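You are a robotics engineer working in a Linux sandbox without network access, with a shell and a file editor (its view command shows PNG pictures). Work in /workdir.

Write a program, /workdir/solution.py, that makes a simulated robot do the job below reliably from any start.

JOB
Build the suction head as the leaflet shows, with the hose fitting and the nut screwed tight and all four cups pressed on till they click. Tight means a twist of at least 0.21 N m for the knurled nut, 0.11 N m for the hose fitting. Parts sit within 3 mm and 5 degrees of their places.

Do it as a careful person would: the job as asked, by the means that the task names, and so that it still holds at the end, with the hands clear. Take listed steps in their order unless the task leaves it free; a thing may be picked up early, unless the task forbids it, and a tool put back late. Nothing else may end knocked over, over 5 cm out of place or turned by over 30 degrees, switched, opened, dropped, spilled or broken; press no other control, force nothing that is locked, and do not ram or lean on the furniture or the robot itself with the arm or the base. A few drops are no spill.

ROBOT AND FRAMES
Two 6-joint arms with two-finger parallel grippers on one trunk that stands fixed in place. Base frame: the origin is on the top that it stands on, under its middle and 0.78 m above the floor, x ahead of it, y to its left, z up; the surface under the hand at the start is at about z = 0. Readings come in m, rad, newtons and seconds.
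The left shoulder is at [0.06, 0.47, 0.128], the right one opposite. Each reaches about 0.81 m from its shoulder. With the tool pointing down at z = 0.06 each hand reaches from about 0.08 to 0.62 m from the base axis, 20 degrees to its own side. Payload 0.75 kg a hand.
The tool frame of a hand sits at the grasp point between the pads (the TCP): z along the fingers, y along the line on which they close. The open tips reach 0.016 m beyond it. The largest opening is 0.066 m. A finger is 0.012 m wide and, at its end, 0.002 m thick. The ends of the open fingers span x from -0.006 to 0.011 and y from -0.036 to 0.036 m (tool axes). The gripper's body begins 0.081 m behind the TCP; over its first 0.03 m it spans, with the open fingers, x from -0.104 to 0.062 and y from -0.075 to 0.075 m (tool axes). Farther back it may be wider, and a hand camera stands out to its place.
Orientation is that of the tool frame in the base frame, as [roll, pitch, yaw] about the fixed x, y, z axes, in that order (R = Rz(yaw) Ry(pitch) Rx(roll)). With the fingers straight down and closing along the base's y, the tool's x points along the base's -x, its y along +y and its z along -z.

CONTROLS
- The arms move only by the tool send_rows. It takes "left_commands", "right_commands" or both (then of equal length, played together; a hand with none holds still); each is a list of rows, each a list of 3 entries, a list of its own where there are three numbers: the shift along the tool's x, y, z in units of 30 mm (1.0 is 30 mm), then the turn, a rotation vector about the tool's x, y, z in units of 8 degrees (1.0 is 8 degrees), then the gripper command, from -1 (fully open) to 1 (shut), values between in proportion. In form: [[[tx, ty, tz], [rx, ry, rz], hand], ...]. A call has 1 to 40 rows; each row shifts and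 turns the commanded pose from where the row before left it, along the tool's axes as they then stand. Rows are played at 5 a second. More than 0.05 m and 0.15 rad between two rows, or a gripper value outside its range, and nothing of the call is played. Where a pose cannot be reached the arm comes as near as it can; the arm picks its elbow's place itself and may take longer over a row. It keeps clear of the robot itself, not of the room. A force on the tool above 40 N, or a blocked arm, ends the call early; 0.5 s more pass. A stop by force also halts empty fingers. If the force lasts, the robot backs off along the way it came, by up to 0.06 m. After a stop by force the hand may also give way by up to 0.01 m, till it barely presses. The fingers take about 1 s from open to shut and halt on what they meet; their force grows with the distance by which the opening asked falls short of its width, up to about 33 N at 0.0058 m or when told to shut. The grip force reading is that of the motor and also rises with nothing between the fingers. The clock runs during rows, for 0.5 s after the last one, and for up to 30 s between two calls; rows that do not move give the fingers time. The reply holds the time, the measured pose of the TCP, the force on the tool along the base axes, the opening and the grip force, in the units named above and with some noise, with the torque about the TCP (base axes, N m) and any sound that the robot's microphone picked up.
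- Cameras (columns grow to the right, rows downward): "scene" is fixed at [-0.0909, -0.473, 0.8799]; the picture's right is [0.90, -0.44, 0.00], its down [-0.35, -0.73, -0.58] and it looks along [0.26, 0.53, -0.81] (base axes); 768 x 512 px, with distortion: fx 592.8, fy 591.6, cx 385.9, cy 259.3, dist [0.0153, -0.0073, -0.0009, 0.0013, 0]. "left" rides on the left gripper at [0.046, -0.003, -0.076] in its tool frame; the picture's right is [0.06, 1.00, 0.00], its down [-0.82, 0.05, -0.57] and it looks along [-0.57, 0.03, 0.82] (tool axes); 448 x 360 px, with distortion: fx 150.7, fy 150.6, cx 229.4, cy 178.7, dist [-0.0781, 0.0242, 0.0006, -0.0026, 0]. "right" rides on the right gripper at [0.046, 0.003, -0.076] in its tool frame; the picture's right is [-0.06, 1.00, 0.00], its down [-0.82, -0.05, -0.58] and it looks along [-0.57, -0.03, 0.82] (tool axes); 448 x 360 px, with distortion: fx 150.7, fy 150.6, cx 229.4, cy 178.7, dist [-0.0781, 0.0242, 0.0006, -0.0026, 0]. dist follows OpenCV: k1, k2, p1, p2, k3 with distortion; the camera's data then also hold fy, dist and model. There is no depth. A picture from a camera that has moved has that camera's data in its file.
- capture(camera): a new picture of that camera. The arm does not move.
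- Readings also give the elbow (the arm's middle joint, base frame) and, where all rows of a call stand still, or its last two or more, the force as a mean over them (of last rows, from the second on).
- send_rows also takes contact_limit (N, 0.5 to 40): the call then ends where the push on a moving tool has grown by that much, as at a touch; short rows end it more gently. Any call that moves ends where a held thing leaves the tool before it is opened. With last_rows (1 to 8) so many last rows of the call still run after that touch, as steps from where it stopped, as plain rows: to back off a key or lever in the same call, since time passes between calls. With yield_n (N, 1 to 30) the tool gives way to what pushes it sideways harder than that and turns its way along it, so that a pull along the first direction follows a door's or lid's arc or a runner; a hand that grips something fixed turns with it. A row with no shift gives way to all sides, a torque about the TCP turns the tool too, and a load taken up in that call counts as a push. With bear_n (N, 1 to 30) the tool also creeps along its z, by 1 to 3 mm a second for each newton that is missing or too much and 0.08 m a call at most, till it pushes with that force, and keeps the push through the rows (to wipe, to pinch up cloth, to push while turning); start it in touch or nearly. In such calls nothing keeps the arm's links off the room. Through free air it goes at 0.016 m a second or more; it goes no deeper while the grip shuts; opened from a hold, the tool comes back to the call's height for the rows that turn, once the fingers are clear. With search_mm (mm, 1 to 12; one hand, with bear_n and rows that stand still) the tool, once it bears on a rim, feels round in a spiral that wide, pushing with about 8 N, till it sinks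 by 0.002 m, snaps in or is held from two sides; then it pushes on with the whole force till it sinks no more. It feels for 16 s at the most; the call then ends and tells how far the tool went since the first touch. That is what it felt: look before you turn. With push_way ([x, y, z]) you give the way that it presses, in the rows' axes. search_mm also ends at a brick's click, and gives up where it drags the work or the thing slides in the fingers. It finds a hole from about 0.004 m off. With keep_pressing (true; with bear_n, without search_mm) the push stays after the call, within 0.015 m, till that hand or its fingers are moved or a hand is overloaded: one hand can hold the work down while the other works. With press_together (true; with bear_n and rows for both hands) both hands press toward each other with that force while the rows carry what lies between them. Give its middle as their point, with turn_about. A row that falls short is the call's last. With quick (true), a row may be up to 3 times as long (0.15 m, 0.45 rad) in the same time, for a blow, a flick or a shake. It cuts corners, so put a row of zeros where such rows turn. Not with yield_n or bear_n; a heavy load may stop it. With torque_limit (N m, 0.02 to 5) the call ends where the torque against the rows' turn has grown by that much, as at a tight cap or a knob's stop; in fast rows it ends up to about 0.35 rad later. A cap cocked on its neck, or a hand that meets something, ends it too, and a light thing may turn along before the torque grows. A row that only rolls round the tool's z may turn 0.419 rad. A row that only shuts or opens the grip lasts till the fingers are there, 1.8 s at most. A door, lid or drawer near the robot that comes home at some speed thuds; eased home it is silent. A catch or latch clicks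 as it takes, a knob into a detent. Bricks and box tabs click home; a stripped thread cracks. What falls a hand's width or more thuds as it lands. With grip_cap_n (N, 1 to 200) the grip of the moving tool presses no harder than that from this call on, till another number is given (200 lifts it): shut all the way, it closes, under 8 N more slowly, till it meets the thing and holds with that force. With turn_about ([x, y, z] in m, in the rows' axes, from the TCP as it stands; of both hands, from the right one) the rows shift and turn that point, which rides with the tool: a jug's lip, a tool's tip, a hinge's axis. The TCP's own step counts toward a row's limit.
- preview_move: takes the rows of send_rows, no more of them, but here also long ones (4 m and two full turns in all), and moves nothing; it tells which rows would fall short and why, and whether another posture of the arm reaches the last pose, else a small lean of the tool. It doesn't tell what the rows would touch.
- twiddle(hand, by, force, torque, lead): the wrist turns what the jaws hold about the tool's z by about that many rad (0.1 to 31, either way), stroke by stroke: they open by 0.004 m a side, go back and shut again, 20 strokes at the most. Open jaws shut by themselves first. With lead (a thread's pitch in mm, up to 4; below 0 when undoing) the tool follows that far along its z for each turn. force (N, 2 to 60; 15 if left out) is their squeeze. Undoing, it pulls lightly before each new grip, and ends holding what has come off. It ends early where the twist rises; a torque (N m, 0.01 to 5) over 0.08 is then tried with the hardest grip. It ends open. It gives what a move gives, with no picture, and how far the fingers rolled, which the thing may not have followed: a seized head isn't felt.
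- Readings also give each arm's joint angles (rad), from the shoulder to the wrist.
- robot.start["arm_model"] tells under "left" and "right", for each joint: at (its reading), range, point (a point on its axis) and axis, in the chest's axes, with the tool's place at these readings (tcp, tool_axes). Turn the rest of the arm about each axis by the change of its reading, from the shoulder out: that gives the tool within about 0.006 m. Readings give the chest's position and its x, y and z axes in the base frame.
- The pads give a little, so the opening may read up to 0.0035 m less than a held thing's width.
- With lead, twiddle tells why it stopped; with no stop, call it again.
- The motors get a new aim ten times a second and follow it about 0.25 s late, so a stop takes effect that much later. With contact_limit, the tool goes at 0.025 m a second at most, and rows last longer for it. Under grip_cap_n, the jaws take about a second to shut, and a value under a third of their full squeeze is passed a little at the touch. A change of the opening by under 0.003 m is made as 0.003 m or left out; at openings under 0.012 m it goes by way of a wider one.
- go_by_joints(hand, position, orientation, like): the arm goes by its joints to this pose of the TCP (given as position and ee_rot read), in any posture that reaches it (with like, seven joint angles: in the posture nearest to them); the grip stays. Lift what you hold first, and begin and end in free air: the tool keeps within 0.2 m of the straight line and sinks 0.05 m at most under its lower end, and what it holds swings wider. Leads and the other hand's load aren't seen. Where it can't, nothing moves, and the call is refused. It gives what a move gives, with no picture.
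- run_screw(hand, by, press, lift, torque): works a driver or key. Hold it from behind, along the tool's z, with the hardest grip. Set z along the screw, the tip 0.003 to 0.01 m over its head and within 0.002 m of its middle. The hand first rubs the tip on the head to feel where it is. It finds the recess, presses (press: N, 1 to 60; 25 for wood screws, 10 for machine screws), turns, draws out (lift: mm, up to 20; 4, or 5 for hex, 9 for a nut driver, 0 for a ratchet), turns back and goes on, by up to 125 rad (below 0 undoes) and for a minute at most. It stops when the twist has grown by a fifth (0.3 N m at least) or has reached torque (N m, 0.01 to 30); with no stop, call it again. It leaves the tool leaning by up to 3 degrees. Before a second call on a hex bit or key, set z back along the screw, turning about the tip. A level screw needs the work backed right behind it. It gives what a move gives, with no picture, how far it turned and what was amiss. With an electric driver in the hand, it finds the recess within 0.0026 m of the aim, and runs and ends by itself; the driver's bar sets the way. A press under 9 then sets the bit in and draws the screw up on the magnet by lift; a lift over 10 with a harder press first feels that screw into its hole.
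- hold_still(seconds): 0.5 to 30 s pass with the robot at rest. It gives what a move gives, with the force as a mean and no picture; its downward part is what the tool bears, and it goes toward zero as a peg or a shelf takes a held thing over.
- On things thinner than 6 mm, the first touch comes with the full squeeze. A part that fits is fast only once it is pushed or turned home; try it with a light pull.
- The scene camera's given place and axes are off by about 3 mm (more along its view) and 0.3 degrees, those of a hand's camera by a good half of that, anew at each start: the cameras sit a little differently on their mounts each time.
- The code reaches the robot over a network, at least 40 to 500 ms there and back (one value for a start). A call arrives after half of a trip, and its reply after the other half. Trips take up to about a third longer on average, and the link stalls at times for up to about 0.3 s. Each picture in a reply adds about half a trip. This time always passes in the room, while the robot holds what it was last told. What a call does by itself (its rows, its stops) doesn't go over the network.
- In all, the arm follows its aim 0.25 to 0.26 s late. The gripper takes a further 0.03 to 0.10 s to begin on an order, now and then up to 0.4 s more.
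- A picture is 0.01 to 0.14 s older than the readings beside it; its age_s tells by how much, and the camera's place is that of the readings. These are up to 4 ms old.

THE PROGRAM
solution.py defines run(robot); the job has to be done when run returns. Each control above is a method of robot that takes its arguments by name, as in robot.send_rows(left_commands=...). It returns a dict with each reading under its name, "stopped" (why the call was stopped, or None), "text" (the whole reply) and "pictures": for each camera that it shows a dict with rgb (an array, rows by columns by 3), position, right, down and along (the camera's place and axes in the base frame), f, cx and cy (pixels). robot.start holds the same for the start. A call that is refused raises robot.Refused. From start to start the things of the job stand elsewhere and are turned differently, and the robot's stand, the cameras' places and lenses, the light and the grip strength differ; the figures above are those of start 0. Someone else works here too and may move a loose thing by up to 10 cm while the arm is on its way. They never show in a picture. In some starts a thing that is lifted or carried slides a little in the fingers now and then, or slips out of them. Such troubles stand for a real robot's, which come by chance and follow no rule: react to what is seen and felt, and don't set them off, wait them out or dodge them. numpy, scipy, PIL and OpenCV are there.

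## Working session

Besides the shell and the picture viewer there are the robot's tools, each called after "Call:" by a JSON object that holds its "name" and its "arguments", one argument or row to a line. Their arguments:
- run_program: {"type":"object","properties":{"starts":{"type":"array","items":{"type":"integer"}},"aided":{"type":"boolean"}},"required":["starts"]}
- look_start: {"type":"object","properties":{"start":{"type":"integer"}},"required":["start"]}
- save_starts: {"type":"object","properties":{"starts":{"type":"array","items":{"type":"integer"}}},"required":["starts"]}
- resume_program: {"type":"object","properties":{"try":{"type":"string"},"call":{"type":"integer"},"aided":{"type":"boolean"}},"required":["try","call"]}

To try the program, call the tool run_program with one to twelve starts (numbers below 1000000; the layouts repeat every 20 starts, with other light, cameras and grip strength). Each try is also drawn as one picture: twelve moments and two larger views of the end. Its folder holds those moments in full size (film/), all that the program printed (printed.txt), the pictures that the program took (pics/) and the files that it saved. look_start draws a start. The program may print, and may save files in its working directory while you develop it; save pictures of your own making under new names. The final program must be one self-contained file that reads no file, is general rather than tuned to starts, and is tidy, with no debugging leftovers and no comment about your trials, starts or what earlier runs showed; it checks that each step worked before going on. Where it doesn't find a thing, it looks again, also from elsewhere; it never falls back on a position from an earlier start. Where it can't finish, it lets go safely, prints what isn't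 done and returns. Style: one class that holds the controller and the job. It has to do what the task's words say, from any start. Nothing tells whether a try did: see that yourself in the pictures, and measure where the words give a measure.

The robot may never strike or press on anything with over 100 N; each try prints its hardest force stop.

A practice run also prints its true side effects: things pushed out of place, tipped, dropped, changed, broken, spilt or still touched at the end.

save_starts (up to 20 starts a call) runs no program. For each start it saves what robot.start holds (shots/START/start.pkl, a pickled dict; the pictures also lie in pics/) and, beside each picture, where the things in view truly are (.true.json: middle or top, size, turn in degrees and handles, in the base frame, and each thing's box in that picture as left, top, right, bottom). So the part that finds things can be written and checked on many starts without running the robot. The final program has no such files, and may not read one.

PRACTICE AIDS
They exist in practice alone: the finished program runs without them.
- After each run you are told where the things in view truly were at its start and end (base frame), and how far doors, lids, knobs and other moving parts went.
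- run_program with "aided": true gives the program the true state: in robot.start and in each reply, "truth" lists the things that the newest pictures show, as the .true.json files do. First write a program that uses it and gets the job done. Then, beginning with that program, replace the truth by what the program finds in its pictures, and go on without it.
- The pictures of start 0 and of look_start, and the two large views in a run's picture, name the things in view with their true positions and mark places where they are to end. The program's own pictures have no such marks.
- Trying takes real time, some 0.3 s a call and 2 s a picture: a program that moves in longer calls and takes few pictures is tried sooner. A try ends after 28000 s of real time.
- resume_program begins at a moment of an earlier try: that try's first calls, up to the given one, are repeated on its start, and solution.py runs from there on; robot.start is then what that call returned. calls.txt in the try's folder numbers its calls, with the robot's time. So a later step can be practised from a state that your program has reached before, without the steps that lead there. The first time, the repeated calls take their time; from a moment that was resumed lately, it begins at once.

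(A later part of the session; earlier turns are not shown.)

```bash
            self.glide(arm, shifted(goal(), EZ * (entry + 0.022)))
            self.approach(arm, goal, entry / MM + np.array([14, 8]))
        return goal

    def sink(self, arm, goal, depth):
        """Lowers the held thing to a height over its goal, shaking it gently where it sticks. Gives the height left."""
        def height():
            return (self.where(arm) - goal())[2, 3]

        shakes = 0
        while height() > depth + 1.5 * MM and shakes < 3:
            before = height()
            self.glide(arm, shifted(goal(), EZ * max(before - 6 * MM, depth - 2 * MM)))
            if before - height() < 0.8 * MM:
                shakes += 1
                radii = (1.5 + 1.5 * shakes) * MM * np.minimum(np.sin(np.linspace(0, np.pi, 20)) * 3, 1)
                self.send(arm, [shifted(arm.command, r * rot(EZ * k * 0.75)[0]) for k, r in enumerate(radii)])
                self.note('shake', shakes, 'from', before * 1000, 'to', height() * 1000, self.between(self.block, arm.held)[:3, 3] * 1000)
        self.note('sunk', arm.held.kind, height() * 1000)
        return height()

    def release(self, arm, parent):
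        thing = arm.held
        self.push(arm, 0, 2)
        self.hand_over(thing, parent)
        arm.held = None
        self.set_jaws(arm, thing.how.opening)
        self.rise(arm, 0.04)

    def set_down(self, arm, T):
        """Sets the held thing down on the board."""
        goal = self.line_up(arm, self.board, inv(self.where(self.board)) @ T, 0)
        self.glide(arm, shifted(goal(), -EZ * 2 * MM))
        thing = arm.held
        self.release(arm, self.board)
        if thing in self.slabs:
            self.loosen(thing, spread(1, 2))

    def move(self, thing, goals, tilts=TILTS):
        """Takes a thing to the first of some places on the board that it can be taken to. Tells whether it could."""
        for first in range(0, len(goals), 4):
            way = self.plan(thing, goals[first:first + 4], tilts)
            if way:
                self.note('move', thing.kind, way.arm.name, way.merit, way.tilt / DEG, way.goal[:3, 3] * 1000)
                self.take(way.arm, thing, way.grip)
                self.set_down(way.arm, way.goal)
                return True
        return False

    def stand_up(self, part, near, avoid=()):
        """Stands a part upright at a free place; one that is upside down is first laid on its side."""
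        spots = self.free_spots(part, near, avoid)[:16]
        if not self.move(part, spots):
            lying = [self.dropped(part.shape, T @ pose(rot(EZ * yaw * DEG) @ rot(EY * 90 * DEG)), [part])
                     for T in spots[:3] for yaw in range(0, 360, 45)]
            if not self.move(part, lying):
                raise RuntimeError(f'the {part.kind} cannot be taken')
E
cat > src/g_job.py <<'E'

    # ------------------------------------------------------------ the steps of the leaflet

    def block_suits(self, T):
        """Whether the block would lie level and firm at a pose, with both arms able to work on it."""
        corners = apply(inv(self.where(self.board)) @ T, np.array([(x, y, 0) for x in (-95, 130) for y in (-18, 18)]) * MM)
        return (angle(T[:3, 2], EZ) < 1.5 * DEG and (abs(corners[:, :2]) < self.board.shape.high[:2]).all()
                and all(self.plan(thing, [T @ pose(p=EZ * thing.how.seat)], TILTS[8:17]) for thing in (self.gasket, self.plate)))

    def block_places(self):
        """Poses for the block on the board, the best first, each with the loose parts that are in its way."""
        B = self.where(self.board)
        poses = np.array([B @ pose(rot(EZ * yaw * DEG), [x, y - B[1, 3], self.board_top - self.block.shape.low[2]])
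                          for x in np.arange(-0.095, 0.011, 0.015) for y in np.arange(-0.1, 0.07, 0.015)
                          for yaw in (-100, -90, -80, 80, 90, 100)])
        poses = poses[self.clearance(poses, self.block.shape.skin + 10 * MM * EZ, self.parts + [self.block]) > 7 * MM]
        places = []
        for T in poses:
            in_way = [part for part in self.parts if not part.lost and part.seat is None
                      and distance(self.block.shape, apply(inv(T) @ self.where(part), part.shape.skin), 0.1).min() < 0.012]
            reach = max(norm((T[:3, 3] - arm.shoulder)[:2]) for arm in self.arms)
            places.append((reach + 0.07 * len(in_way) + 0.02 * T[1, 0] + 0.1 * abs(T[0, 0]) + 2 * max(0, 0.2 - T[0, 3]), T, in_way))
        return [place[1:] for place in sorted(places, key=lambda place: place[0])]

    def settle_block(self):
        """Moves the block to a level place between the arms, unless it lies at one."""
        for thing in (self.gasket, self.plate):
            if thing.lost:
                self.locate(thing)
        for _ in range(3):
            self.locate(self.block)
            self.note('block at', self.where(self.block)[:3, 3] * 1000, self.where(self.block)[:2, 2] / DEG)
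            if self.block_suits(self.where(self.block)):
                return
            for T, in_way in self.block_places()[:40]:
                if self.plan(self.block, [T], TILTS[8:17]) and self.block_suits(T):
                    for part in in_way:
                        self.locate(part)
                        self.stand_up(part, self.where(part)[:3, 3], [T])
                    self.move(self.block, [T], TILTS[8:17])
                    break
        raise RuntimeError('the block has no good place')

    def fetch(self, thing, x):
        """Takes a thing in a grip with which it can be put on the block at x. Gives the arm and the thing's seat."""
        threaded = thing in (self.fitting, self.nut)
        tilts = np.zeros(1) if threaded else TILTS[8:17] if thing in self.slabs else TILTS
        for _ in range(4):
            self.locate(thing)
            seat = self.where(self.block) @ pose(p=[x * MM, 0, thing.how.seat])
            upright = angle(self.where(thing)[:3, 2], EZ) < 8 * DEG
            way = self.plan(thing, [seat], tilts) if upright or thing.kind not in ('fitting', 'nut', 'cup') else None
            if way:
                self.note('fetch', thing.kind, way.arm.name, way.merit, way.tilt / DEG)
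                seat = inv(self.where(self.block)) @ way.goal
                self.take(way.arm, thing, way.grip)
                return way.arm, seat
            if thing in self.slabs:
                break
            self.stand_up(thing, seat[:3, 3] if upright else (seat + self.where(thing))[:3, 3] / 2)
        raise RuntimeError(f'the {thing.kind} cannot be brought to its place')

    def mount(self, thing, x):
        """Puts a thing in its place on the block; one with a thread is only started on it."""
        arm, seat = self.fetch(thing, x)
        threaded = thing in (self.fitting, self.nut)
        depth = thing.how.start if threaded else 2 * MM * (thing is self.gasket)
        goal = self.line_up(arm, self.block, seat, thing.how.entry)
        left = self.sink(arm, goal, depth) - depth
        if left > 2.2 * MM:
            raise RuntimeError(f'the {thing.kind} does not go on')
        if threaded:
            self.roll(arm, min(self.roll_range(arm, thing)[1] - arm.q[5], 2.5), 0.2, MM, torque_limit=0.1)
        self.release(arm, self.block)
        self.shaken(1)
        if thing in self.slabs:
            self.loosen(thing, spread(1, 2))
        else:
            turn = thing.base[:3, :3]
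            thing.base = pose(swing(turn[:, 2], EZ) @ turn, seat[:3, 3] + depth * EZ)
        self.check(arm, thing)
        error = step_to(pose(p=seat[:3, 3]), self.between(self.block, thing))
        self.note('mounted', thing.kind, error[:2] / DEG, error[3:] * 1000)
        if thing in self.slabs and (norm(error[3:5]) > 3 * MM or abs(error[5]) > 2.5 * MM):
            raise RuntimeError(f'the {thing.kind} is not down')
        thing.seat = seat

    def shaken(self, amount):
        """The block and the board may have shifted a little."""
        self.loosen(self.block, amount * spread([0, 0, 0.6], [1.2, 1.2, 0]))
        self.loosen(self.board, amount * spread([0, 0, 0.05], [0.3, 0.3, 0]))

    def tighten(self, part):
        """Runs a started part down its thread, stroke by stroke, and tightens it slowly with the block held down."""
        way = self.plan(part, [self.where(part)], np.zeros(1))
        if way is None:
            raise RuntimeError(f'the {part.kind} cannot be reached')
        arm, how, seated = way.arm, part.how, False
        self.reach_round(arm, part, shifted(way.grip, 1.5 * MM * EZ))
        lowest = self.where(arm)[2, 3] - (part.base - part.seat)[2, 3]
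        low, high = self.roll_range(arm, part)
        total = 0
        for _ in range(30):
            self.roll(arm, -(arm.q[5] - low) // (-60 * DEG) * -60 * DEG, 0.41)
            self.shut(arm, part)
            start, room = arm.q[5], high - arm.q[5]
            if seated:
                self.push(arm, 12)
                reply = self.roll(arm, min(room, 0.95), 0.025, torque_limit=how.twist)
            else:
                sink = np.clip(self.where(arm)[2, 3] - lowest, 0, room * how.pitch / (2 * np.pi))
                reply = self.roll(arm, room, 0.14, sink, torque_limit=0.07)
            stopped = 'torque grew' in (reply['stopped'] or '')
            total += arm.q[5] - start
            self.note('stroke', seated, stopped, 'turned %.2f total %.2f twist %.2f' % (arm.q[5] - start, total, -arm.base[:3, 2] @ reply[arm.name + '_ft_torque']), 'gap', arm.gap, self.between(self.block, arm)[:3, 3] * 1000)
            if seated and not reply['cut']:
                self.push(arm, 0, 2)
            self.set_jaws(arm, arm.gap + 12 * MM)
            if seated and stopped:
                break
            seated = stopped or seated and -arm.base[:3, 2] @ reply[arm.name + '_ft_torque'] > 0.15
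        else:
            raise RuntimeError(f'the {part.kind} does not get tight')
        self.rise(arm, 0.04)
        part.base = pose(swing(self.between(self.block, arm)[:3, 2], -EZ) @ self.between(self.block, arm)[:3, :3] @ way.grip[:3, :3].T, part.seat[:3, 3])
        self.shaken(4)
        self.check(arm, self.block, part)

    def press(self, cup):
        """Presses a cup on with the shut fingers, harder and harder till it clicks."""
        top = pose(p=cup.shape.high[2] * EZ) @ np.array([pose(rot(EZ * a * DEG) @ DOWN) for a in range(0, 360, 30)]) @ pose(p=-FINGERTIP)
        merits = [self.rate(arm, self.where(cup) @ top, 0, [cup]) for arm in self.arms]
        side, spin = np.unravel_index(np.argmax(merits), np.shape(merits))
        arm = self.arms[side]
        self.make_way(arm)
        arm.asked = 30 * MM
        self.travel(arm, shifted(self.where(cup) @ top[spin], EZ * 0.03))
        self.check(arm, self.block, cup)
        arm.asked = 0
        self.approach(arm, lambda: self.where(cup) @ top[spin], (18, 10, 5, 2))
        self.glide(arm, shifted(self.where(cup) @ top[spin], -EZ * 3 * MM))
        for force in range(14, 50, 5):
            self.sounds.clear()
            reply = self.push(arm, force, 3)
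            self.note('press', force, reply[arm.name + '_force'], self.between(self.block, arm)[:3, 3] * 1000)
            if reply['cut'] or any('snap' in sound for sound in self.sounds):
                break
        clicked = any('snap' in sound for sound in self.sounds)
        self.push(arm, 0, 2)
        self.rise(arm, 0.03)
        self.shaken(1)
        if not clicked:
            raise RuntimeError('the cup does not click')

    def mount_next(self, kind, side):
        """Mounts the loose part of a kind that lies farthest to one side on the free place farthest to that side."""
        parts = [part for part in self.parts if part.kind == kind]
        free = [x for x in BORES if all(part.seat is None or abs(part.seat[0, 3] / MM - x) > 9 for part in parts)]
        part = max((part for part in parts if part.seat is None), key=lambda part: side * self.where(part)[1, 3] - 9 * part.lost)
        self.mount(part, max(free, key=lambda x: side * x * self.where(self.block)[1, 0]))

    def find_all(self):
        for attempt in range(3):
            views = self.survey(attempt)
            if not any(thing.lost for thing in self.slabs):
                for kind in ('stem', 'cup', 'nut', 'fitting'):
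                    self.search(views, kind)
                return
        raise RuntimeError('the board and the large parts were not found')

    def recover(self):
        """Puts down what a hand holds, lets go, and draws the hands back."""
        for arm in self.arms:
            if not arm.parked:
                thing = arm.held
                if thing is None:
                    self.set_jaws(arm, min(max(arm.gap + 12 * MM, arm.asked), OPEN))
                self.rise(arm, 0.05)
                if thing is not None:
                    self.shaken(4)
                    self.observe(arm.camera)
                    self.put_back(arm)
                self.park(arm)
        self.shaken(4)
        view = self.overview()
        if not self.block.lost and not self.confirm(view, self.block):
            self.lose(self.block)
            self.locate(self.block)

    def put_back(self, arm):
        thing = arm.held
        spots = self.free_spots(thing, self.where(thing)[:3, 3]) if thing in self.parts else [thing.home]
        spins = np.array([pose(rot(EZ * a * DEG)) for a in range(0, 360, 10 if thing in self.parts else 360)])
        for T in spots:
            merit = self.rate(arm, T @ spins @ inv(self.between(arm, thing)), thing.how.opening, [thing], 3 * MM)
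            if merit.max() > -5:
                return self.set_down(arm, T @ spins[merit.argmax()])
        raise RuntimeError(f'there is no place for the {thing.kind}')

    def steps(self):
        cups = [part for part in self.parts if part.kind == 'cup']
        return ([('find the parts', self.find_all), ('lay the block ready', self.settle_block),
                 ('put in the hose fitting', lambda: self.mount(self.fitting, PORT)),
                 ('tighten the hose fitting', lambda: self.tighten(self.fitting)),
                 ('lay on the gasket', lambda: self.mount(self.gasket, 0))]
                + [(f'put in stem {k + 1}', lambda: self.mount_next('stem', -1)) for k in range(4)]
                + [('lay on the clamp plate', lambda: self.mount(self.plate, 0)),
                   ('put on the nut', lambda: self.mount(self.nut, 0)), ('tighten the nut', lambda: self.tighten(self.nut))]
                + [(f'put on cup {k + 1}', lambda: self.mount_next('cup', 1)) for k in range(4)]
                + [(f'press on cup {k + 1}', lambda k=k: self.press(sorted(cups, key=lambda cup: self.where(cup)[1, 3])[k])) for k in range(4)])

    def attempt(self, name, step):
        for attempt in range(5):
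            try:
                if attempt:
                    self.recover()
                step()
                return True
            except (RuntimeError, self.robot.Refused) as trouble:
                self.note('TROUBLE', name, trouble)
        return False

    def run(self, first=0):
        steps = self.steps()
        for k, (name, step) in enumerate(steps):
            if k >= first:
                self.mark(k, name)
                if not self.attempt(name, step):
                    print('Not done:', ', '.join(name for name, _ in steps[k:]))
                    break
        else:
            print('The suction head is built.')
        self.attempt('draw back', self.recover)
E
python3 - <<'E'
def sub(f,a,b):
    s=open(f).read(); assert s.count(a)==1,(f,a,s.count(a)); open(f,'w').write(s.replace(a,b))
sub('src/b_core.py',"PAD = np.array([3, 0, 12]) * MM\n","PAD, FINGERTIP = np.array([3, 0, 12]) * MM, np.array([5, 0, 18.3]) * MM\n")
sub('src/f_plan.py',"        self.shut(arm, thing)\n        self.hand_over","        self.shut(arm, thing)\n        thing.home = self.where(thing)\n        self.hand_over")
sub('src/g_job.py',"-(arm.q[5] - low) // (-60 * DEG) * -60 * DEG","-((arm.q[5] - low) // (60 * DEG)) * 60 * DEG")
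sub('wrap.py',"        def note(s,*a): s.robot.log(*a)\n","""        def note(s,*a): s.robot.log(*[round(float(x),2) if isinstance(x,(float,np.floating)) and abs(x)>.1 else x for x in a])
        def mark(s,k,name):
            s.read(s.robot.hold_still(seconds=.5)); snapshot(s,job,'step%02d'%k); s.robot.log('STEP',k,name,'cpu',round(time.process_time()))
""")
sub('wrap.py',"""            if r.get('stopped') or extra: s.log('  ',k,'stopped:',r.get('stopped'),extra)""","""            extra={a:b for a,b in extra.items() if not a.startswith('stopped in')}
            if r.get('stopped') or extra: s.log('  ',k,(r.get('stopped') or '').split(';')[0],extra or '')""")
E
./build.sh; cat > full.py <<'E'
import sys,shutil,importlib.util,traceback,os; sys.path.insert(0,'/workdir')
os.environ['OPENBLAS_NUM_THREADS']='1'; os.environ['OMP_NUM_THREADS']='1'
shutil.copy('/workdir/job.py','job_used.py')
import job,wrap,cv2
cv2.setNumThreads(1)
def run(robot):
    R=wrap.Proxy(robot); J=wrap.dev_class(job)(R)
    try: J.run()
    except Exception: R.log('CRASH',traceback.format_exc()); print('CRASH')
    finally: wrap.finish(R)
E
cp full.py solution.py; python3 -c "import job"; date
```

```text
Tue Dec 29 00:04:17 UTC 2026
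```

Call:
{"name": "run_program", "arguments": {
  "starts": [40,45,46,48]
}}

```text
start 40: the program ran to its end; ended at 1248 s after 677 calls; force stops 0; side effects: none; picture: runs/029_start40/film.png
truly, at the start (base frame, m): manifold block middle [0.228, -0.022, 0.037], turned -90.0 degrees; fibre gasket middle [0.363, 0.148, 0.016], turned -90.0 degrees; clamp plate middle [0.364, -0.102, 0.018], turned -90.0 degrees; cup stem middle [0.155, 0.266, 0.012], turned -152.0 degrees; cup stem middle [0.29, 0.349, 0.034], turned -143.0 degrees; cup stem middle [0.164, -0.005, 0.034], turned -14.0 degrees; cup stem middle [0.294, -0.024, 0.034], turned -139.0 degrees; bellows cup middle [0.307, 0.083, 0.019], turned 64.0 degrees; bellows cup middle [0.171, -0.293, 0.019], turned 78.0 degrees; bellows cup middle [0.305, -0.191, 0.019], turned -17.0 degrees; bellows cup middle [0.207, -0.175, 0.019], turned 96.0 degrees; knurled nut middle [0.276, 0.286, 0.016], turned -76.0 degrees; hose fitting middle [0.297, -0.293, 0.017], turned -164.0 degrees; suction kit board middle [0.288, 0.023, 0.012], turned -90.0 degrees; suction head leaflet middle [0.525, 0.225, 0.133], turned -90.0 degrees; letter m middle [0.511, -0.038, 0.03], turned -98.0 degrees
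truly, at the end (base frame, m): manifold block middle [0.227, -0.025, 0.037], turned -90.0 degrees; fibre gasket middle [0.227, -0.009, 0.039], turned -90.0 degrees; clamp plate middle [0.227, -0.009, 0.05], turned -90.0 degrees; cup stem middle [0.228, 0.034, 0.053], turned 11.0 degrees; cup stem middle [0.228, 0.074, 0.053], turned 173.0 degrees; cup stem middle [0.228, -0.053, 0.053], turned -18.0 degrees; cup stem middle [0.227, -0.093, 0.053], turned -130.0 degrees; bellows cup middle [0.228, 0.074, 0.084], turned 57.0 degrees; bellows cup middle [0.227, -0.093, 0.084], turned 88.0 degrees; bellows cup middle [0.228, -0.053, 0.084], turned 0.0 degrees; bellows cup middle [0.228, 0.034, 0.084], turned 98.0 degrees; knurled nut middle [0.227, -0.01, 0.064], turned -151.0 degrees; hose fitting middle [0.227, -0.132, 0.047], turned 36.0 degrees; suction head leaflet middle [0.525, 0.225, 0.133], turned -90.0 degrees; letter w middle [0.609, -0.384, 0.072], turned -101.0 degrees; letter a middle [0.59, -0.314, 0.072], turned -11.0 degrees
The suction head is built.

start 45: the program ran to its end; ended at 1719 s after 838 calls; force stops 0; side effects: none; picture: runs/029_start45/film.png
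truly, at the start (base frame, m): manifold block middle [0.217, -0.044, 0.035], turned 19.0 degrees; fibre gasket middle [0.41, 0.044, 0.016], turned -90.0 degrees; clamp plate middle [0.411, -0.206, 0.018], turned -90.0 degrees; cup stem middle [0.224, 0.159, 0.034], turned 96.0 degrees; cup stem middle [0.222, 0.059, 0.034], turned -114.0 degrees; cup stem middle [0.431, 0.18, 0.034], turned -67.0 degrees; cup stem middle [0.357, 0.207, 0.034], turned 146.0 degrees; bellows cup middle [0.354, -0.293, 0.019], turned 135.0 degrees; bellows cup middle [0.3, -0.223, 0.019], turned 150.0 degrees; bellows cup middle [0.399, -0.367, 0.019], turned 12.0 degrees; bellows cup middle [0.233, -0.228, 0.019], turned 10.0 degrees; knurled nut middle [0.324, 0.125, 0.016], turned 33.0 degrees; hose fitting middle [0.447, -0.395, 0.017], turned -86.0 degrees; suction head leaflet middle [0.575, 0.125, 0.133], turned -90.0 degrees; suction kit board middle [0.335, -0.082, 0.012], turned -90.0 degrees; letter r middle [0.641, -0.354, 0.072], turned -101.0 degrees
truly, at the end (base frame, m): manifold block middle [0.313, -0.03, 0.037], turned -91.0 degrees; fibre gasket middle [0.313, -0.015, 0.039], turned -91.0 degrees; clamp plate middle [0.314, -0.014, 0.05], turned -91.0 degrees; cup stem middle [0.312, -0.059, 0.053], turned 95.0 degrees; cup stem middle [0.312, -0.099, 0.053], turned -124.0 degrees; cup stem middle [0.314, 0.029, 0.053], turned -47.0 degrees; cup stem middle [0.314, 0.069, 0.053], turned 126.0 degrees; bellows cup middle [0.312, -0.059, 0.084], turned 161.0 degrees; bellows cup middle [0.314, 0.069, 0.084], turned -169.0 degrees; bellows cup middle [0.312, -0.099, 0.084], turned 49.0 degrees; bellows cup middle [0.314, 0.029, 0.084], turned 24.0 degrees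; knurled nut middle [0.313, -0.015, 0.064], turned -18.0 degrees; hose fitting middle [0.311, -0.137, 0.047], turned 85.0 degrees; letter a middle [0.64, -0.414, 0.072], turned -11.0 degrees; letter w middle [0.659, -0.484, 0.072], turned -101.0 degrees; letter r middle [0.641, -0.354, 0.072], turned -101.0 degrees
The suction head is built.

start 46: the program ran to its end; ended at 723 s after 419 calls; force stops 0; side effects: head plate is still touched; picture: runs/029_start46/film.png
truly, at the start (base frame, m): manifold block middle [0.232, -0.063, 0.037], turned -90.0 degrees; fibre gasket middle [0.367, 0.107, 0.016], turned -90.0 degrees; clamp plate middle [0.367, -0.143, 0.018], turned -90.0 degrees; cup stem middle [0.394, 0.274, 0.034], turned 167.0 degrees; cup stem middle [0.192, 0.322, 0.028], turned 116.0 degrees; cup stem middle [0.27, 0.292, 0.034], turned -62.0 degrees; cup stem middle [0.167, 0.127, 0.034], turned -56.0 degrees; bellows cup middle [0.392, -0.347, 0.019], turned -142.0 degrees; bellows cup middle [0.267, -0.301, 0.019], turned 81.0 degrees; bellows cup middle [0.315, -0.147, 0.019], turned -177.0 degrees; bellows cup middle [0.431, -0.1, 0.013], turned -60.0 degrees; knurled nut middle [0.152, 0.051, 0.013], turned -92.0 degrees; hose fitting middle [0.228, -0.228, 0.017], turned -71.0 degrees; suction kit board middle [0.292, -0.018, 0.012], turned -90.0 degrees; letter m middle [0.511, -0.088, 0.03], turned -98.0 degrees; letter r middle [0.591, -0.304, 0.072], turned -101.0 degrees
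truly, at the end (base frame, m): manifold block middle [0.232, -0.064, 0.037], turned -90.0 degrees; fibre gasket middle [0.232, -0.049, 0.04], turned -90.0 degrees; clamp plate middle [0.233, -0.046, 0.311], turned -87.0 degrees; cup stem middle [0.231, -0.094, 0.053], turned 110.0 degrees; cup stem middle [0.232, 0.034, 0.053], turned 98.0 degrees; cup stem middle [0.232, -0.006, 0.053], turned -98.0 degrees; cup stem middle [0.231, -0.134, 0.053], turned -69.0 degrees; bellows cup middle [0.392, -0.347, 0.019], turned -142.0 degrees; bellows cup middle [0.267, -0.301, 0.019], turned 81.0 degrees; bellows cup middle [0.315, -0.147, 0.019], turned -177.0 degrees; bellows cup middle [0.431, -0.1, 0.013], turned -60.0 degrees; knurled nut middle [0.152, 0.05, 0.013], turned -92.0 degrees; hose fitting middle [0.231, -0.171, 0.047], turned 89.0 degrees; suction kit board middle [0.292, -0.018, 0.012], turned -90.0 degrees; letter m middle [0.511, -0.088, 0.03], turned -98.0 degrees; suction head leaflet middle [0.525, 0.175, 0.133], turned -90.0 degrees
Not done: lay on the clamp plate, put on the nut, tighten the nut, put on cup 1, put on cup 2, put on cup 3, put on cup 4, press on cup 1, press on cup 2, press on cup 3, press on cup 4

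start 48: the program ran to its end; ended at 1528 s after 780 calls; force stops 0; side effects: none; picture: runs/029_start48/film.png
truly, at the start (base frame, m): manifold block middle [0.158, -0.194, 0.035], turned -87.0 degrees; fibre gasket middle [0.367, 0.057, 0.016], turned -90.0 degrees; clamp plate middle [0.367, -0.193, 0.018], turned -90.0 degrees; cup stem middle [0.374, 0.302, 0.008], turned -44.0 degrees; cup stem middle [0.312, -0.091, 0.034], turned -10.0 degrees; cup stem middle [0.384, 0.195, 0.034], turned -9.0 degrees; cup stem middle [0.246, 0.239, 0.034], turned -66.0 degrees; bellows cup middle [0.393, -0.358, 0.019], turned 117.0 degrees; bellows cup middle [0.322, -0.324, 0.019], turned -7.0 degrees; bellows cup middle [0.192, -0.002, 0.019], turned 45.0 degrees; bellows cup middle [0.315, -0.386, 0.019], turned 51.0 degrees; knurled nut middle [0.31, 0.147, 0.016], turned 113.0 degrees; hose fitting middle [0.217, -0.41, 0.011], turned -113.0 degrees; suction kit board middle [0.292, -0.068, 0.012], turned -90.0 degrees; suction head leaflet middle [0.525, 0.125, 0.133], turned -90.0 degrees; letter m middle [0.511, -0.138, 0.03], turned -98.0 degrees
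truly, at the end (base frame, m): manifold block middle [0.266, -0.011, 0.037], turned -101.0 degrees; fibre gasket middle [0.269, 0.004, 0.039], turned -100.0 degrees; clamp plate middle [0.27, 0.005, 0.05], turned -100.0 degrees; cup stem middle [0.285, 0.087, 0.053], turned -111.0 degrees; cup stem middle [0.254, -0.078, 0.053], turned -6.0 degrees; cup stem middle [0.277, 0.048, 0.053], turned -78.0 degrees; bellows cup middle [0.261, -0.039, 0.084], turned 172.0 degrees; bellows cup middle [0.277, 0.048, 0.084], turned 37.0 degrees; bellows cup middle [0.285, 0.087, 0.084], turned 66.0 degrees; bellows cup middle [0.254, -0.078, 0.084], turned 96.0 degrees; knurled nut middle [0.269, 0.004, 0.064], turned 56.0 degrees; hose fitting middle [0.247, -0.116, 0.047], turned -151.0 degrees; letter a middle [0.59, -0.414, 0.072], turned -11.0 degrees; letter w middle [0.609, -0.484, 0.072], turned -101.0 degrees; letter r middle [0.591, -0.354, 0.072], turned -101.0 degrees; letter box middle [0.616, -0.433, 0.047], turned -102.0 degrees
The suction head is built.
```

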